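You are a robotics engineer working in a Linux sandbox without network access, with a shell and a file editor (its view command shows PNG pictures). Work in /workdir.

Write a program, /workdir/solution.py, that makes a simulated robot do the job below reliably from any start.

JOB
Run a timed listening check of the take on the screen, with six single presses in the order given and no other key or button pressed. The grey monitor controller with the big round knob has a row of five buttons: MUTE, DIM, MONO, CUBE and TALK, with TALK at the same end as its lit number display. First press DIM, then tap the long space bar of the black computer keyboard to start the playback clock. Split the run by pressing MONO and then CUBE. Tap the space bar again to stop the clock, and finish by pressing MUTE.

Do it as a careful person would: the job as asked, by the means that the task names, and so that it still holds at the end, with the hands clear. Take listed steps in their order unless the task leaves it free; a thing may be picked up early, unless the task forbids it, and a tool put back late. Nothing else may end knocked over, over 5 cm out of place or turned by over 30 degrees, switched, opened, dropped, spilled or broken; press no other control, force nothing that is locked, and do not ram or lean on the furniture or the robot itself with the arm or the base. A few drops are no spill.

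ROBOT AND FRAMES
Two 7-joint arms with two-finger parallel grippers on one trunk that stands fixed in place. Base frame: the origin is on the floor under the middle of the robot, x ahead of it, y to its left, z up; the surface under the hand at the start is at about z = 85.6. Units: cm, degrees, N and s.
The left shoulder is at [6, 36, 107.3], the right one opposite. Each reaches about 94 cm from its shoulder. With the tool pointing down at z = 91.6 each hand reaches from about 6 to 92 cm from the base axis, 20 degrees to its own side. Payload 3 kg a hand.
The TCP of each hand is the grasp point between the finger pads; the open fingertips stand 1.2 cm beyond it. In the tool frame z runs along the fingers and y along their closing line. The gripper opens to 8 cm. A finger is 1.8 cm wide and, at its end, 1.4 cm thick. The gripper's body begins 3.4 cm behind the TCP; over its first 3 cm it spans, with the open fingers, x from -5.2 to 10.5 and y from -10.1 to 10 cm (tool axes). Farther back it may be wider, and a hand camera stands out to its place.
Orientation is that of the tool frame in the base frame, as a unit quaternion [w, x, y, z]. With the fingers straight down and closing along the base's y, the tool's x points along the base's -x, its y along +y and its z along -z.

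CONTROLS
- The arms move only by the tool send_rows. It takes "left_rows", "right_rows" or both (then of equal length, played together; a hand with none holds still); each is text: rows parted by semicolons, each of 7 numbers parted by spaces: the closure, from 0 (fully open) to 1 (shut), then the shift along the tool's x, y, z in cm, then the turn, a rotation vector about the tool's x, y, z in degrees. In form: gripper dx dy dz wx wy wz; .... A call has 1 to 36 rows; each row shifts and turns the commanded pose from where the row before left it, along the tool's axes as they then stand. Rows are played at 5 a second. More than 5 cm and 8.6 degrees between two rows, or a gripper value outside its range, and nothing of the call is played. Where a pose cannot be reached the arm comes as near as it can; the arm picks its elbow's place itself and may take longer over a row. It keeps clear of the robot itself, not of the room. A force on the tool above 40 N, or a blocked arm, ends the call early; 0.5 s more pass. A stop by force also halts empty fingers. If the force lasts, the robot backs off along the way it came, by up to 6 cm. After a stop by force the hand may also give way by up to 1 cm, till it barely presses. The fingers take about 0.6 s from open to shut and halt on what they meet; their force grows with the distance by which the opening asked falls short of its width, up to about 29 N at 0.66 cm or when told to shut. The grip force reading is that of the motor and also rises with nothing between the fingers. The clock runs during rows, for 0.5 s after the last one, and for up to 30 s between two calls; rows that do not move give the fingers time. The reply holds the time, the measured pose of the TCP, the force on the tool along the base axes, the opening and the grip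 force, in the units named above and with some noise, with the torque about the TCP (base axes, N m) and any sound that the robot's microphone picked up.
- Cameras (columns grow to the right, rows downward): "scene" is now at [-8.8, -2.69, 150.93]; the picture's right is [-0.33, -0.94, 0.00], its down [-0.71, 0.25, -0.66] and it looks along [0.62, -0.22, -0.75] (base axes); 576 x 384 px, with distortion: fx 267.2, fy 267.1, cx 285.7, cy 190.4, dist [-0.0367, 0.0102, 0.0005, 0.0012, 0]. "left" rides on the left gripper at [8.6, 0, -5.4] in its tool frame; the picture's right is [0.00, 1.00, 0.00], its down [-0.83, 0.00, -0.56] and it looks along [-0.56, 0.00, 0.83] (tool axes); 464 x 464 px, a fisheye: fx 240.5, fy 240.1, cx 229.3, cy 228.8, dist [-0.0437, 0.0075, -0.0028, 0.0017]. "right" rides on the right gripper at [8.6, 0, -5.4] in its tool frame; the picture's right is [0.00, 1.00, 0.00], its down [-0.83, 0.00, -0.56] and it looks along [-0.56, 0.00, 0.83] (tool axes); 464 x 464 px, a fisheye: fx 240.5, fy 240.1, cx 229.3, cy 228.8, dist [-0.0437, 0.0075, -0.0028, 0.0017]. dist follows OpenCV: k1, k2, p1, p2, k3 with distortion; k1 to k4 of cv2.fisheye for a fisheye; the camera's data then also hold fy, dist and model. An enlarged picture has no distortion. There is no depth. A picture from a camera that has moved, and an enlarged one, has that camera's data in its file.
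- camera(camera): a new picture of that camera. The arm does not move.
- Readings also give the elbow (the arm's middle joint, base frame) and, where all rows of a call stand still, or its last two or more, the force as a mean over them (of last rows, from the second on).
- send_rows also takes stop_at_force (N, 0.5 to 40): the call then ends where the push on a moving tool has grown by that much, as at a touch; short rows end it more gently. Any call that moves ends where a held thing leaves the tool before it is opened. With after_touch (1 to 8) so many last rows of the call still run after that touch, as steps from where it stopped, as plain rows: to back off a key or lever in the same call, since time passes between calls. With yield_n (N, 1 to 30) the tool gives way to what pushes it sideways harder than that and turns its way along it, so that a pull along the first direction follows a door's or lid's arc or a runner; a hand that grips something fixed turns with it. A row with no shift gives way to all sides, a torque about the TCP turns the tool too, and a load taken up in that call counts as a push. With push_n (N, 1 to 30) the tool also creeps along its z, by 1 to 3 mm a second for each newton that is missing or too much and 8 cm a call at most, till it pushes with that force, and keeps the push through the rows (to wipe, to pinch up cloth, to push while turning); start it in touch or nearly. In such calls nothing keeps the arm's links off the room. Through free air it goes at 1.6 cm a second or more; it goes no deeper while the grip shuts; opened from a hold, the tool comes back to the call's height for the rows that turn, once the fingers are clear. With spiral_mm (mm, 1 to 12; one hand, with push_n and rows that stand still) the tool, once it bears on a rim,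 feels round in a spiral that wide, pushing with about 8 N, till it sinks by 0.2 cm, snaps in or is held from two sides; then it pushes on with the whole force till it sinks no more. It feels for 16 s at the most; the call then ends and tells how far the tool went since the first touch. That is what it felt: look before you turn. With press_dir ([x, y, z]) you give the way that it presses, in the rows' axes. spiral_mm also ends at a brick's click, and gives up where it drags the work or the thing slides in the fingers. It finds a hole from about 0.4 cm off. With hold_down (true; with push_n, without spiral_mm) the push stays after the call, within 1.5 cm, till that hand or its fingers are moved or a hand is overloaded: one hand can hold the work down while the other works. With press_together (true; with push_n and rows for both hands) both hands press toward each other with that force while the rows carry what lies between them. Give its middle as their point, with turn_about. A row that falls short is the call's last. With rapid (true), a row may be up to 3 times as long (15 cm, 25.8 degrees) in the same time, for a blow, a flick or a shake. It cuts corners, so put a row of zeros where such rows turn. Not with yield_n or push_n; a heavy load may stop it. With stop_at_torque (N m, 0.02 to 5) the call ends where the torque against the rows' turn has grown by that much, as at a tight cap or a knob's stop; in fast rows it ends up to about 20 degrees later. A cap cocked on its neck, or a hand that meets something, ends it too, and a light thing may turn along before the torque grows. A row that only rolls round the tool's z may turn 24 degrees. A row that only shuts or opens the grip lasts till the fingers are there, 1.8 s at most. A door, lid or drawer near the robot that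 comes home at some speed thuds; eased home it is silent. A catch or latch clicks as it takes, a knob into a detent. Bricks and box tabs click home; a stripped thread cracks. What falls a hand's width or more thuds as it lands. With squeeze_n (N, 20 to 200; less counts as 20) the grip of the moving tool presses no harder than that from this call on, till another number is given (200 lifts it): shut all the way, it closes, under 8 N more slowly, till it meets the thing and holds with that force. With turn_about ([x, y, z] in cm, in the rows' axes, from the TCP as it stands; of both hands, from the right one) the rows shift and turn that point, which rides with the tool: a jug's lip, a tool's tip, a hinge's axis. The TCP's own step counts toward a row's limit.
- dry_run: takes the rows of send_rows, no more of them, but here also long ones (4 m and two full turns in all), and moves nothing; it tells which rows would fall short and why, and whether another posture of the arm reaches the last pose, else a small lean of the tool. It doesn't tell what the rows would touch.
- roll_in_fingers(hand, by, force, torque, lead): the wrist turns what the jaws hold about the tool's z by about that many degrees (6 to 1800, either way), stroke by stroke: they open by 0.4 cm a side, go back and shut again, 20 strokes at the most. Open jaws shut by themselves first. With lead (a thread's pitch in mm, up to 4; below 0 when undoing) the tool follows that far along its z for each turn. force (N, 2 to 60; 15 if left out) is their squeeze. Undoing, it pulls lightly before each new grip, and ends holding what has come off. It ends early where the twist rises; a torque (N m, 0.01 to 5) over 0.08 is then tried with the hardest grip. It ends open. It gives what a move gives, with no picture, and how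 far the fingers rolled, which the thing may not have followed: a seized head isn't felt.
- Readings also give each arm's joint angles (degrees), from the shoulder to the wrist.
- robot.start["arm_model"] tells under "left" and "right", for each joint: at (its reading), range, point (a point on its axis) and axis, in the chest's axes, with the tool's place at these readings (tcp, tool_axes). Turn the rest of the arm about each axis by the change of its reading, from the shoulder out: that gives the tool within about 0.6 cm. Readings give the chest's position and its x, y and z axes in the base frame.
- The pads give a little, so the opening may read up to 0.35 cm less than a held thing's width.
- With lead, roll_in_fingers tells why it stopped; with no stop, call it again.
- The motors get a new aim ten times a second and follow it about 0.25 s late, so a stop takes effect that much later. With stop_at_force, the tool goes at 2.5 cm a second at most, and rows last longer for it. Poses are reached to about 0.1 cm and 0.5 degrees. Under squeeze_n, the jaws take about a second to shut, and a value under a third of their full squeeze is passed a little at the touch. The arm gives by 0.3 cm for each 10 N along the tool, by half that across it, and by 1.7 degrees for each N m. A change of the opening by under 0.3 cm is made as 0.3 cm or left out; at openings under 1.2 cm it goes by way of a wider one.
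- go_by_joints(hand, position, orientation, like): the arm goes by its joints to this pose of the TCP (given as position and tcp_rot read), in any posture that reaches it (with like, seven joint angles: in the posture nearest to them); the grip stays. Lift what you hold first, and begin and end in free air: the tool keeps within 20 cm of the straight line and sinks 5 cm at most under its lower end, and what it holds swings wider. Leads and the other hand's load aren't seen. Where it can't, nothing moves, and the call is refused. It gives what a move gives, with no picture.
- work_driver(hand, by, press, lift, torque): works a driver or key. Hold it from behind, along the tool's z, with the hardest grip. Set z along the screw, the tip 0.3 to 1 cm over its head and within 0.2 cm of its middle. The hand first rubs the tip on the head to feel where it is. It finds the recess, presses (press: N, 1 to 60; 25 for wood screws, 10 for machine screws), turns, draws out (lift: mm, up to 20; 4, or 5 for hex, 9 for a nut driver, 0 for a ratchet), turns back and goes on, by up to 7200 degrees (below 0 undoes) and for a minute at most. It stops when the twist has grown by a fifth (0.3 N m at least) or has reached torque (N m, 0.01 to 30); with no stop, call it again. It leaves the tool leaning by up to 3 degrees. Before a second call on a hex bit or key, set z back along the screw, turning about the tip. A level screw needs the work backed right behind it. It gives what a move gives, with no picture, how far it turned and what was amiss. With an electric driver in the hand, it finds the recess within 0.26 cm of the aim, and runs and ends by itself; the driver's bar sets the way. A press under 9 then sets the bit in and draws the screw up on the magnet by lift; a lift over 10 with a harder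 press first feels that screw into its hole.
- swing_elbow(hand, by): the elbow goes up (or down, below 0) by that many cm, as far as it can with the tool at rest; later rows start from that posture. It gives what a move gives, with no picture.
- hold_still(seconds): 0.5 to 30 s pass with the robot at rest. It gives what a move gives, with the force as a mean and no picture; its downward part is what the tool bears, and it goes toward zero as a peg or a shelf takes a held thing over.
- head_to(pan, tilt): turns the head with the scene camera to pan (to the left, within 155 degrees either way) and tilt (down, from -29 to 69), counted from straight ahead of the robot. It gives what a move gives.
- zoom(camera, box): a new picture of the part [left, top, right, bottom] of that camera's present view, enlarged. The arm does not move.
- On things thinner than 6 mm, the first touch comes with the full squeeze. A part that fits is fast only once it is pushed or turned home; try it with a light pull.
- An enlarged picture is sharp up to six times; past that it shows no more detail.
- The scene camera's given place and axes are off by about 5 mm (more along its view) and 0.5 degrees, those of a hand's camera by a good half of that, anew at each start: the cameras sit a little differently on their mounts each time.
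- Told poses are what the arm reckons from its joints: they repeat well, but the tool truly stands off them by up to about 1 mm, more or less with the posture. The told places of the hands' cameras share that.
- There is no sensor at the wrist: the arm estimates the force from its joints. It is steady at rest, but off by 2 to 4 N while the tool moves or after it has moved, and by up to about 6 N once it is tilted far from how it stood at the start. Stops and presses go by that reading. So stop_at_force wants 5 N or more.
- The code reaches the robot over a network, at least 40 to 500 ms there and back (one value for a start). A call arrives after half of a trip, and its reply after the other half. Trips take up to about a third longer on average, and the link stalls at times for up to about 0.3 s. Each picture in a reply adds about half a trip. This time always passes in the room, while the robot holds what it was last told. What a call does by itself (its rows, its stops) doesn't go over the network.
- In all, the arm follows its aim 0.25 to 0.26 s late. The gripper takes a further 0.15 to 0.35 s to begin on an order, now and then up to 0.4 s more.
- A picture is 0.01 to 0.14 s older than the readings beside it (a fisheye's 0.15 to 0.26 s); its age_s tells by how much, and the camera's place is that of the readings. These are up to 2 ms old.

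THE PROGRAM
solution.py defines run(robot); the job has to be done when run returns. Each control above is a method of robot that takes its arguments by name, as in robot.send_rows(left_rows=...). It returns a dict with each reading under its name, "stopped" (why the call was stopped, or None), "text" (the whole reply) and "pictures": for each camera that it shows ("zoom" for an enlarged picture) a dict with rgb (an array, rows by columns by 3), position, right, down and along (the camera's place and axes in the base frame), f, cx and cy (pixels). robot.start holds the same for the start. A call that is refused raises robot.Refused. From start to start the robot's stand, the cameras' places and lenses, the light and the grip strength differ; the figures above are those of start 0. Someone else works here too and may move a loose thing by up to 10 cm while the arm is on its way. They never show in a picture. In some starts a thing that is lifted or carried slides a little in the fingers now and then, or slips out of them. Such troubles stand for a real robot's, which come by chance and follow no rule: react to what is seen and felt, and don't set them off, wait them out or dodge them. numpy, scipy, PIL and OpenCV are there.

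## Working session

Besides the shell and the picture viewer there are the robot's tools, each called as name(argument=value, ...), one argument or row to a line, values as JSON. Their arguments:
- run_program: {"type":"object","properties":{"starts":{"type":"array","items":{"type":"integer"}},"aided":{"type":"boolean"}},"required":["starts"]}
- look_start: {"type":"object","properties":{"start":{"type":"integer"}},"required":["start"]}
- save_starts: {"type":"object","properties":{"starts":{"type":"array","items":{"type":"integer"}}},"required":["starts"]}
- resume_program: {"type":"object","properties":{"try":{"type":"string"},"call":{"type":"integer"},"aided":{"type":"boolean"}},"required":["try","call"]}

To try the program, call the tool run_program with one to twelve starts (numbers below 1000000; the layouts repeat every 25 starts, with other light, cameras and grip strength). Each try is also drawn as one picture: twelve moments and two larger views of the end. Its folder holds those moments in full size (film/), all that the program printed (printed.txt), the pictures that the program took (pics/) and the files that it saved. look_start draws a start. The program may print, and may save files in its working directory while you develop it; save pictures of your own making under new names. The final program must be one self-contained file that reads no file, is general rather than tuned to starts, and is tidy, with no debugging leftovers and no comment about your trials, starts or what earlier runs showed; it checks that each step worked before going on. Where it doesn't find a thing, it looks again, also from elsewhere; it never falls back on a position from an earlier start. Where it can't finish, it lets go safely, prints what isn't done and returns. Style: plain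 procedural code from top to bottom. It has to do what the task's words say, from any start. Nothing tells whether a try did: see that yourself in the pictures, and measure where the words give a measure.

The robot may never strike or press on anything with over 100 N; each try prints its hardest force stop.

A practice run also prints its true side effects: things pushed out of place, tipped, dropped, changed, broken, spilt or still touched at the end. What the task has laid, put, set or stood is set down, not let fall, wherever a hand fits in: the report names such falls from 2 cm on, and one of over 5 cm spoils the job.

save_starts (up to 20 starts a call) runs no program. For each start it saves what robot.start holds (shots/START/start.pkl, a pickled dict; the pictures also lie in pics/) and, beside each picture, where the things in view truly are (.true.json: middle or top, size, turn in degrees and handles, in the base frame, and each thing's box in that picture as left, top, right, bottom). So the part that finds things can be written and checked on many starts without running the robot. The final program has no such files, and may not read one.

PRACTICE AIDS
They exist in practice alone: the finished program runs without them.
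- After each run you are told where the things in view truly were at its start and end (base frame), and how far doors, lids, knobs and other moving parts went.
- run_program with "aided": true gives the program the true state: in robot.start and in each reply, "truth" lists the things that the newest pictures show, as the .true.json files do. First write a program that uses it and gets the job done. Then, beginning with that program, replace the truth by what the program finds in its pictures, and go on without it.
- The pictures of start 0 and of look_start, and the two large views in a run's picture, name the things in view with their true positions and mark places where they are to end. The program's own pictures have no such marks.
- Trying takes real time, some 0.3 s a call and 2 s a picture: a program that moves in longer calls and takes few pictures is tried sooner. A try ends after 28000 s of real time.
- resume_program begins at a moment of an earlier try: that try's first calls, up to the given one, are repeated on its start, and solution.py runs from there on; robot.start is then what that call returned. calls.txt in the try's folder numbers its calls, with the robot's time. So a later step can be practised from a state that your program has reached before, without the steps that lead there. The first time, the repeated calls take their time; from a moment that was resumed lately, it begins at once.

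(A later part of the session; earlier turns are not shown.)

```bash
cd /workdir && cmp main.py solution.py && cat main.py && ls runs | tail -5
```

```text
"""Timed listening check: DIM, space bar, MONO, CUBE, space bar, MUTE, all with the right hand."""
import cv2
import numpy as np
from scipy.optimize import least_squares
from scipy.spatial.distance import cdist
from scipy.spatial.transform import Rotation

PRESSES = ['DIM', 'space bar', 'MONO', 'CUBE', 'space bar', 'MUTE']
BUTTONS = ['MUTE', 'DIM', 'MONO', 'CUBE', 'TALK']

DESK_Z = 85.6
UP = np.array([0., 0., 1.])
PARKED = {'left': (38, 48, 116), 'right': (40, -35, 118)}
GRIP = 0.65
FINGER_WIDTH = 1.8
FINGER_THICKNESS = 1.4
FINGERTIP = 1.2
LOOK_HEIGHT = 12
HOVER = 2.5
PER_CM = 24

# A stroke, in cm below the top of the key: fine steps down to it, then firm ones until it clicks.
CREEP_FROM, PRESS_FROM, PRESS_TO = -0.35, -0.08, 0.55
FINE_STEP, FIRM_STEP = 0.1, 0.3
FORCE_LIMIT = 12

# Each device is described in its own axes: x away from its user, y to the user's left.
#   sketch: patches (middle, half size, colour) seen from above, within half size `extent`
#   marks:  where the middle of its marks lies: the five lamps, or the legends beside the bar
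#   views:  hand attitudes (yaw, lean) to measure from; the last one is used again before each press
CONTROLLER = {
    'name': 'monitor controller', 'height': 4.0, 'slope': 10.4, 'extent': (11, 11),
    'sketch': [((-0.5, 0), (9, 8), (70, 55, 55)),
               ((2.5, 0), (2.2, 6.2), (12, 12, 20)),
               ((3.3, 0), (1.7, 1.7), (85, 115, 200))],
    'marks': (-3.3, 0, 0), 'radius': 8.5,
    'views': [(0, 0), (0, 25), (0, -25), (90, 25), (90, 0)]}
KEYBOARD = {
    'name': 'keyboard', 'height': 2.0, 'slope': 0, 'extent': (9.5, 24),
    'sketch': [((0, 0), (7, 21.5), (15, 13, 22))],
    'marks': (-4.0, 7.5, 0), 'radius': 12.5,
    'views': [(0, 18), (0, -18), (0, 0)]}
DESK_COLOUR = (115, 95, 70)
LAMP_ROW_LENGTH = 9.6
BUTTON_FROM_LAMP = (-1.5, 0, 0.02)
BAR_FROM_LEGENDS = (-0.45, 0, 0.08)
DISPLAY_BEHIND_LAMP = 4.7

state = {}


class Unfinished(Exception):
    pass


# ---------------------------------------------------------------- moving

def turn(axes, degrees):
    return Rotation.from_euler(axes, degrees, degrees=True).as_matrix()


def pointing_down(yaw, lean=0):
    return turn('ZX', [yaw, lean]) @ np.diag([-1., 1., -1.])


def pose(reply, hand='right'):
    w, x, y, z = reply[hand + '_tcp_rot']
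    return np.array(reply[hand + '_position'], float), Rotation.from_quat([x, y, z, w]).as_matrix()


def send(robot, steps, hand='right'):
    """Play steps of (shift, turn) and tell whether a click was heard."""
    rows = '; '.join(' '.join('%.3f' % value for value in (GRIP, *step)) for step in steps)
    state['reply'] = robot.send_rows(**{hand + '_rows': rows})
    return 'click' in (state['reply'].get('heard') or '')


def move(robot, goal, attitude, hand='right', stride=4.0):
    """Go straight to a pose and come to rest there."""
    position, rotation = pose(state['reply'], hand)
    shift = goal - position
    twist = Rotation.from_matrix(rotation.T @ attitude).as_rotvec()
    count = int(max(np.linalg.norm(shift) / stride, np.degrees(np.linalg.norm(twist)) / 8)) + 1
    steps = []
    for i in range(count):
        axes = rotation @ Rotation.from_rotvec(twist * i / count).as_matrix()
        steps.append([*(shift @ axes / count), *np.degrees(twist / count)])
    clicked = send(robot, steps + [np.zeros(6)], hand)
    if state['reply']['stopped']:
        raise Unfinished('the %s arm was stopped: %s' % (hand, state['reply']['stopped']))
    return clicked


def park(robot, hand):
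    move(robot, np.array(PARKED[hand], float), pointing_down(0), hand)


# ---------------------------------------------------------------- cameras

def camera_axes(camera):
    return np.array([camera['right'], camera['down'], camera['along']], float)


def project(camera, points):
    local = (np.reshape(points, (-1, 3)) - camera['position']) @ camera_axes(camera).T
    xy = local[:, :2] / np.maximum(local[:, 2:], 1e-3)
    r = np.maximum(np.linalg.norm(xy, axis=1, keepdims=True), 1e-9)
    k = camera.get('dist')
    if camera.get('model') == 'fisheye':
        angle = np.arctan(r)
        xy *= angle / r * (1 + k[0] * angle**2 + k[1] * angle**4 + k[2] * angle**6 + k[3] * angle**8)
    elif k is not None:
        xy *= 1 + k[0] * r**2 + k[1] * r**4
    return xy * [camera['f'], camera.get('fy', camera['f'])] + [camera['cx'], camera['cy']]


def remounted(camera, mount_error):
    """The hand camera with a mounting error (shift in cm, turn in degrees, in its own axes) put right."""
    axes = camera_axes(camera)
    right, down, along = Rotation.from_rotvec(np.radians(mount_error[3:])).as_matrix().T @ axes
    return dict(camera, position=camera['position'] + mount_error[:3] @ axes, right=right, down=down, along=along)


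def close_up(robot, point, radius):
    """An enlarged picture from the right hand's camera of what lies within a radius of a point."""
    first = robot.start['pictures']['right']
    (was_at, was_turned), (position, rotation) = pose(robot.start), pose(state['reply'])
    carry = rotation @ was_turned.T
    camera = dict(first, **{axis: carry @ first[axis] for axis in ('right', 'down', 'along')})
    camera['position'] = position + carry @ (first['position'] - was_at)
    camera = remounted(camera, state['mount_error'])
    middle = project(camera, point)[0]
    half = camera['f'] * np.arctan2(radius, np.linalg.norm(point - camera['position']))
    box = np.clip(np.round([*(middle - half), *(middle + half)]), 0, len(first['rgb']) - 1)
    return robot.zoom(camera='right', box=[int(edge) for edge in box])['pictures']['zoom']


def flat_view(picture, origin, axes, half, per_cm):
    """The picture laid on a plane: rows run along its first axis, columns along its second."""
    a, b = (np.arange(-round(h * per_cm), round(h * per_cm) + 1) / per_cm for h in half)
    points = origin + a[:, None, None] * axes[:, 0] + b[None, :, None] * axes[:, 1]
    pixels = project(picture, points).reshape(len(a), len(b), 2).astype(np.float32)
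    return cv2.remap(picture['rgb'].astype(np.float32), pixels, None, cv2.INTER_LINEAR,
                     borderMode=cv2.BORDER_REPLICATE)


def triangulate(sightings, mount_error):
    """Where the marks are that several pictures show, and by how much each ray misses its mark."""
    eyes, across = [], []
    for picture, pixels in sightings:
        camera = remounted(picture, mount_error)
        rays = np.c_[(pixels - [camera['cx'], camera['cy']]) / camera['f'], np.ones(len(pixels))]
        rays = rays @ camera_axes(camera) / np.linalg.norm(rays, axis=1, keepdims=True)
        eyes.append(camera['position'])
        across.append(np.eye(3) - rays[:, :, None] * rays[:, None, :])
    eyes, across = np.array(eyes)[:, None, :, None], np.array(across)
    points = np.linalg.solve(across.sum(0), (across @ eyes).sum(0))
    return points[..., 0], (across @ (points - eyes)).ravel()


def fit_mount_error(sightings):
    """The likeliest mounting error with which the rays meet in a lamp row of the right length."""
    def misfit(error):
        lamps, misses = triangulate(sightings, error)
        stretch = np.linalg.norm(lamps[0] - lamps[-1]) - LAMP_ROW_LENGTH
        return np.r_[misses / 0.05, stretch / 0.02, error / [0.25, 0.25, 0.5, 0.4, 0.4, 0.4]]

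    return least_squares(misfit, np.zeros(6)).x


# ---------------------------------------------------------------- finding the devices

def match_sketch(picture, device):
    """Where on the desk the picture looks most like the device: score, middle and yaw."""
    def tones(rgb):
        logs = np.log(rgb + 15)
        return 3 * logs - 2 * logs.mean(2, keepdims=True)

    per_cm, reach = 2, 75
    rows, columns = (round(h * per_cm) for h in device['extent'])
    grid = np.stack(np.mgrid[-rows:rows + 1, -columns:columns + 1], -1) / per_cm
    sketch = np.full((*grid.shape[:2], 3), DESK_COLOUR, np.float32)
    for middle, half, colour in device['sketch']:
        sketch[(abs(grid - middle) <= half).all(-1)] = colour
    origin = np.array([50, 0, DESK_Z + device['height']])
    desk = tones(flat_view(picture, origin, np.eye(3), (reach, reach), per_cm))
    matches = []
    for yaw in range(-60, 61, 5):
        spin = cv2.getRotationMatrix2D((reach * per_cm, reach * per_cm), -yaw, 1)
        view = cv2.warpAffine(desk, spin, desk.shape[:2], borderMode=cv2.BORDER_REPLICATE)
        scores = cv2.matchTemplate(view, tones(sketch), cv2.TM_CCOEFF_NORMED)
        corner = np.unravel_index(scores.argmax(), scores.shape)
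        offset = np.add(corner, (rows, columns)) / per_cm - reach
        matches.append((scores.max(), origin + turn('z', yaw)[:, :2] @ offset, yaw))
    return max(matches, key=lambda match: match[0])


def find_on_desk(robot, device):
    """Rough middle and yaw of the device's marks, from the head's camera."""
    park(robot, 'right')
    for pan, tilt in [(-5, 48), (-30, 45), (25, 45), (0, 62), (0, 35)]:
        robot.head_to(pan=pan, tilt=tilt)
        score, middle, yaw = match_sketch(robot.camera(camera='scene')['pictures']['scene'], device)
        if score > 0.57:
            return middle + turn('z', yaw) @ device['marks'], yaw
    raise Unfinished('the %s was not found on the desk' % device['name'])


def peaks(response, floor, radius):
    """Places (cm from the middle of a flat view) and heights of the response's separate peaks."""
    n = round(radius * PER_CM)
    highest = cv2.dilate(response, np.ones((2 * n + 1, 2 * n + 1), np.uint8))
    inner = np.zeros(response.shape, bool)
    inner[n:-n, n:-n] = True
    grid = np.stack(np.mgrid[-n:n + 1, -n:n + 1], -1)
    places, heights = [], []
    for i, j in np.argwhere(inner & (response == highest) & (response > floor)):
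        weight = np.maximum(response[i - n:i + n + 1, j - n:j + n + 1] - response[i, j] / 2, 0)
        places.append((i, j) + np.tensordot(weight, grid, 2) / weight.sum())
        heights.append(response[i, j])
    return (np.reshape(places, (-1, 2)) - (np.array(response.shape) - 1) / 2) / PER_CM, np.array(heights)


def pairs_across(places, shortest, longest):
    """Pairs of places (left one first) that lie side by side at such a distance."""
    span = places[:, None] - places[None, :]
    length = np.linalg.norm(span, axis=2)
    return np.argwhere((length > shortest) & (length < longest) & (span[..., 1] > 0.95 * length))


def find_lamps(view):
    """The five evenly spaced lamps behind the buttons, from left to right, or None."""
    light = cv2.GaussianBlur(np.log(view[..., 1] + 15), (0, 0), 0.05 * PER_CM)
    distance = np.hypot(*np.mgrid[-PER_CM // 2:PER_CM // 2 + 1, -PER_CM // 2:PER_CM // 2 + 1]) / PER_CM
    ring = ((distance > 0.36) & (distance < 0.48)).astype(np.uint8)
    places, heights = peaks(light - cv2.dilate(light, ring), 0.06, 0.3)
    rows = []
    for left, right in pairs_across(places, 0.88 * LAMP_ROW_LENGTH, 1.12 * LAMP_ROW_LENGTH):
        gaps = cdist(np.linspace(places[left], places[right], len(BUTTONS)), places)
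        if gaps.min(1).max() < 0.12:
            rows.append(gaps.argmin(1))
    return places[max(rows, key=lambda row: heights[row].sum())] if rows else None


def find_bar_ends(view):
    """The two legends on either side of the long blank key in front of the letters, or None."""
    light = np.log(view.mean(2) + 15)
    strokes = cv2.morphologyEx(light, cv2.MORPH_TOPHAT, np.ones((PER_CM // 2 + 1,) * 2, np.uint8))
    print_density = cv2.GaussianBlur(np.maximum(strokes - 0.35, 0), (0, 0), 0.22 * PER_CM)
    places, heights = peaks(print_density, 0.02, 0.6)
    bars = []
    for left, right in pairs_across(places, 12, 16.5):
        middle = (places[left] + places[right]) / 2
        half = np.linalg.norm(places[left] - middle)
        side = (places[left] - middle) / half
        behind, beside = (places - middle) @ [side[1], -side[0]], abs((places - middle) @ side)
        on_bar = (behind > -2.2) & (behind < 1.0) & (beside < half - 1)
        letters = (behind > 1.5) & (behind < 2.8) & (beside < half)
        neighbours = (abs(behind) < 0.4) & (abs(beside - half - 2.3) < 0.6)
        strength = min(heights[left], heights[right])
        if letters.sum() >= 5 and neighbours.sum() >= 2 and not (heights[on_bar] > 0.5 * strength).any():
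            bars.append((strength, places[[left, right]]))
    return max(bars, key=lambda bar: bar[0])[1] if bars else None


def device_axes(device, yaw):
    return turn('ZY', [yaw, -device['slope']])


def middle_and_yaw(marks):
    side = marks[0] - marks[-1]
    side *= np.sign(side[1])
    return marks.mean(0), np.degrees(np.arctan2(-side[0], side[1]))


def sight_marks(robot, device, middle, yaw, view):
    """Look at the device from one attitude: the picture, and the marks on their expected plane or None."""
    axes = device_axes(device, yaw)
    target = middle + 2 * axes[:, 0]
    attitude = pointing_down(yaw + view[0], view[1])
    move(robot, target - LOOK_HEIGHT * attitude[:, 2], attitude)
    picture = close_up(robot, target, device['radius'])
    flat = flat_view(remounted(picture, state['mount_error']), middle, axes, (6, device['radius'] + 3), PER_CM)
    places = find_lamps(flat) if device is CONTROLLER else find_bar_ends(flat)
    return picture, None if places is None else middle + places @ axes[:, :2].T


def display_side(pictures, lamps):
    """Above zero if the lit blue-green digits are behind the first lamp, below zero if behind the last."""
    axes = device_axes(CONTROLLER, middle_and_yaw(lamps)[1])
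    leads = []
    for picture in pictures:
        first, last = (flat_view(remounted(picture, state['mount_error']), lamp + DISPLAY_BEHIND_LAMP * axes[:, 0],
                                 axes, (0.8, 0.9), PER_CM) for lamp in lamps[[0, -1]])
        leads.append(np.percentile(first[..., 1] - first[..., 0], 95) - np.percentile(last[..., 1] - last[..., 0], 95))
    return np.median(leads)


def measure(robot, device):
    """Find the device and triangulate its marks, or None. The lamps also calibrate the hand's camera."""
    middle, yaw = find_on_desk(robot, device)
    sightings = []
    for view in device['views']:
        picture, marks = sight_marks(robot, device, middle, yaw, view)
        if marks is not None:
            sightings.append((picture, project(remounted(picture, state['mount_error']), marks)))
            middle, yaw = middle_and_yaw(marks)
    if len(sightings) < len(device['views']) - 1:
        return None
    mount_error = fit_mount_error(sightings) if device is CONTROLLER else state['mount_error']
    marks, misses = triangulate(sightings, mount_error)
    if abs(misses).max() > 0.2:
        return None
    if device is CONTROLLER:
        state['mount_error'] = mount_error
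        side = display_side([picture for picture, _ in sightings], marks)
        if abs(side) < 6:
            return None
        state['buttons'] = BUTTONS if side < 0 else BUTTONS[::-1]
    return marks


def go_over(robot, device):
    """Bring the hand over the device and return its marks as they are now, measuring anew if it has moved."""
    known = state.get(device['name'])
    for _ in range(5):
        if known is None:
            known = measure(robot, device)
        if known is not None:
            _, marks = sight_marks(robot, device, *middle_and_yaw(known), device['views'][-1])
            if marks is not None and abs(marks - known).max() < 0.3:
                state[device['name']] = known
                return marks
        known = None
    raise Unfinished('the %s could not be measured' % device['name'])


# ---------------------------------------------------------------- reading lamps and screen

def lamp_is_lit(robot, lamp):
    """A lit lamp has a halo: the panel is brighter right beside it than a little farther off."""
    picture = remounted(close_up(robot, lamp, 0.6), state['mount_error'])
    view = flat_view(picture, lamp, np.eye(3), (0.7, 0.7), 100)
    red, green = view[..., 0], cv2.GaussianBlur(view[..., 1], (0, 0), 1.5)
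    middle = np.unravel_index(cv2.GaussianBlur(green[45:-45, 45:-45], (0, 0), 6).argmax(), green[45:-45, 45:-45].shape)
    middle = tuple(np.add(middle, 45))
    _, blobs = cv2.connectedComponents((green > 0.6 * np.median(green) + 0.4 * green[middle]).astype(np.uint8))
    distance = cv2.distanceTransform((blobs != blobs[middle]).astype(np.uint8), cv2.DIST_L2, 3)
    near, far = red[(distance > 2) & (distance < 6)], red[(distance > 15) & (distance < 22)]
    return far.size > 0 and np.median(near) > 1.12 * np.median(far)


def find_screen(robot):
    """A head pose that shows the whole blue screen, and the picture of its status lines."""
    for pan, tilt in [(-10, 10), (20, 10), (-40, 10), (-10, -10), (-10, 25)]:
        robot.head_to(pan=pan, tilt=tilt)
        rgb = robot.camera(camera='scene')['pictures']['scene']['rgb']
        blue = (rgb[..., 2] > 60) & (rgb[..., 2] > 1.8 * rgb[..., :2].max(2))
        blue = cv2.morphologyEx(blue.astype(np.uint8), cv2.MORPH_CLOSE, np.ones((7, 7), np.uint8))
        for x, y, w, h, area in cv2.connectedComponentsWithStats(blue)[2][1:]:
            if area > 4000 and x > 0 and y > 0 and x + w < rgb.shape[1] and y + h < rgb.shape[0]:
                return pan, tilt, rgb[y + h // 12:y + h // 3, x + w // 6:x + w - w // 20, 0]
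    raise Unfinished('the screen was not found')


def clock_runs(robot):
    """Whether the status lines differ from those that the screen showed before the first tap."""
    if 'screen' not in state:
        state['screen'] = find_screen(robot)
    pan, tilt, at_rest = state['screen']
    robot.head_to(pan=pan, tilt=tilt)
    red = robot.camera(camera='scene')['pictures']['scene']['rgb'][..., 0]
    return cv2.matchTemplate(red, at_rest, cv2.TM_CCOEFF_NORMED).max() < 0.72


# ---------------------------------------------------------------- pressing

def find_key(robot, name):
    """Look at a key: the pose at which the hand would touch it, the way to press it, and its lamp."""
    if name in BUTTONS:
        # One corner of one finger meets the sloping button, and presses a little into the slope.
        lamps = go_over(robot, CONTROLLER)
        lamp, yaw = lamps[state['buttons'].index(name)], middle_and_yaw(lamps)[1]
        top = lamp + turn('z', yaw) @ BUTTON_FROM_LAMP
        tip = (-FINGER_WIDTH / 2, -state['reply']['right_grip_width'] / 2 - FINGER_THICKNESS, FINGERTIP)
        attitude, way = pointing_down(yaw + 50), turn('ZY', [yaw, -2.5]) @ -UP
    else:
        # Both fingertips meet the bar, a little in front of its middle to keep off the letters.
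        middle, yaw = middle_and_yaw(go_over(robot, KEYBOARD))
        lamp, top, tip = None, middle + turn('z', yaw) @ BAR_FROM_LEGENDS, (0, 0, FINGERTIP)
        attitude, way = pointing_down(yaw), -UP
    return {'touch': top - attitude @ tip, 'attitude': attitude, 'way': way,
            'lamp': lamp, 'view': pose(state['reply'])[1]}


def switched_on(robot, key):
    """Hold the hand just over the key and read the key's lamp, or for the space bar the screen."""
    move(robot, key['touch'] + HOVER * UP, key['view'])
    return clock_runs(robot) if key['lamp'] is None else lamp_is_lit(robot, key['lamp'])


def stroke(robot, key):
    """Sink step by step until the key clicks, then lift straight off. Tells whether it clicked."""
    clicked = move(robot, key['touch'] - CREEP_FROM * UP, key['attitude'], stride=0.6)
    free_force = state['reply']['right_wrist_force'][2]
    for _ in range(10):
        reply = state['reply']
        depth = key['touch'][2] - reply['right_position'][2]
        force = reply['right_wrist_force'][2] - free_force
        if clicked or reply['stopped'] or depth > PRESS_TO or force > FORCE_LIMIT:
            break
        step = FINE_STEP if depth < PRESS_FROM else FIRM_STEP
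        clicked = send(robot, [(*(step * key['way'] @ key['attitude']), 0, 0, 0)])
    return send(robot, [(0, 0, -HOVER, 0, 0, 0)]) or clicked


def press(robot, name):
    """Press a key and see that it has acted. It is pressed again only if two looks show no change."""
    key = find_key(robot, name)
    before = switched_on(robot, key)
    for _ in range(3):
        clicked = stroke(robot, key)
        if switched_on(robot, key) != before:
            return
        key = find_key(robot, name)
        if switched_on(robot, key) != before:
            return
        if clicked:
            print('Not a clean single press: %s clicked, but nothing changed.' % name)
    raise Unfinished('%s did not respond' % name)


def run(robot):
    state.clear()
    state.update(reply=robot.start, mount_error=np.zeros(6))
    done = 0
    try:
        park(robot, 'left')
        for name in PRESSES:
            press(robot, name)
            done += 1
        print('Pressed in order: %s.' % ', '.join(PRESSES))
    except (Unfinished, robot.Refused) as trouble:
        print('Stopped because %s. Not done: %s.' % (trouble, ', '.join(PRESSES[done:])))
    send(robot, [(0, 0, -3, 0, 0, 0)] * 5)
039_start3
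039_start4
039_start5
040_start0
040_start7
```

```bash
cd /workdir && cat dev_real.py && ls runs/040_start0 && cat runs/040_start0/printed.txt && tail -5 runs/040_start0/calls.txt
```

```text
import pickle
def run(robot):
    state.clear()
    state.update(reply=robot.start, mount_error=np.zeros(6))
    park(robot, 'left')
    rng = np.random.default_rng(int(robot.start['left_position'][0] * 100))
    data = []
    trace = []
    class P:
        def __getattr__(self, n):
            if n != 'send_rows': return getattr(robot, n)
            def g(**kw):
                r = robot.send_rows(**kw)
                q = ([t['now'] for t in r['truth'] if t['name'] == part] + [-1])[0]
                trace.append((r['right_position'][2], q, r.get('heard'), r['stopped'], r['right_wrist_force'][2]))
                return r
            return g
    for name in ['DIM', 'space bar', 'MONO', 'CUBE', 'MUTE']:
        part = name.lower() + ' button' if name in BUTTONS else 'Space key'
        key = find_key(robot, name)
        before = switched_on(robot, key)
        for rep in range(N * (1 if name in BUTTONS else 2)):
            k = dict(key, touch=key['touch'] + rng.uniform(-1, 1, 3) * [.1, .15, .03])
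            trace.clear()
            clicked = stroke(P(), k)
            after = switched_on(robot, k)
            data.append(dict(name=name, clicked=clicked, before=before, after=after, z=k['touch'][2], trace=list(trace)))
            before = after
        pickle.dump(data, open('real.pkl', 'wb'))
    send(robot, [(0, 0, -3, 0, 0, 0)] * 5)
    print(len(data), [d['name'] for d in data if d['before'] == d['after']])
N = 70
calls.txt
film
film.png
pics
printed.txt
solution.py
Pressed in order: DIM, space bar, MONO, CUBE, space bar, MUTE.
106 118.5 s send_rows
107 119.3 s send_rows
108 121.3 s send_rows
109 121.4 s zoom
110 123.1 s send_rows
```

View /workdir/runs/040_start0/film.png

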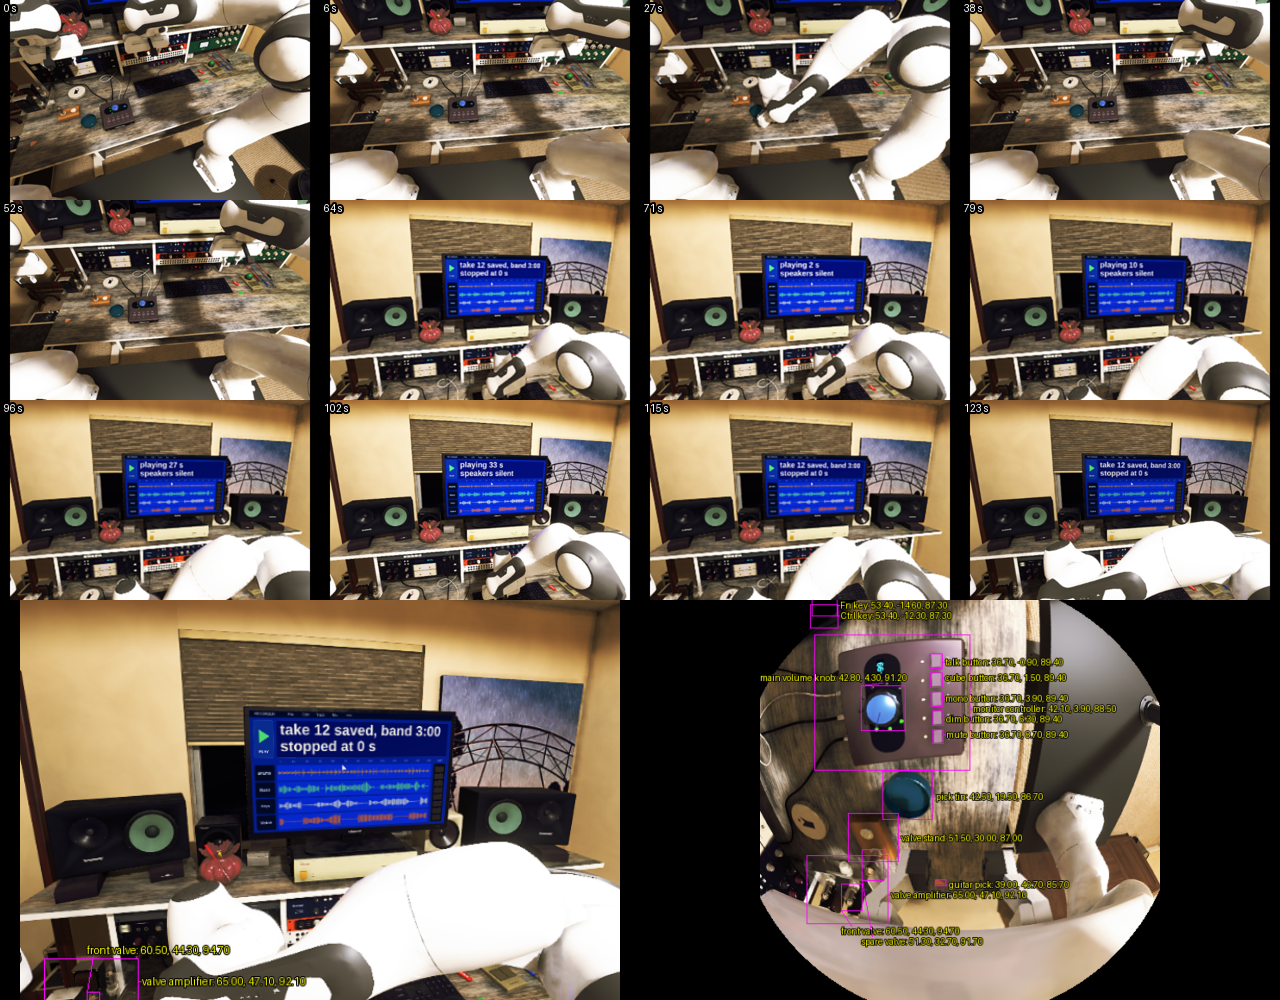

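```bash
cd /workdir && sed -i 's/^N = 70/N = 50/' dev_real.py && cat main.py dev_real.py > solution.py && python -c "import ast;ast.parse(open('solution.py').read())"
```

```text
(no output)
```

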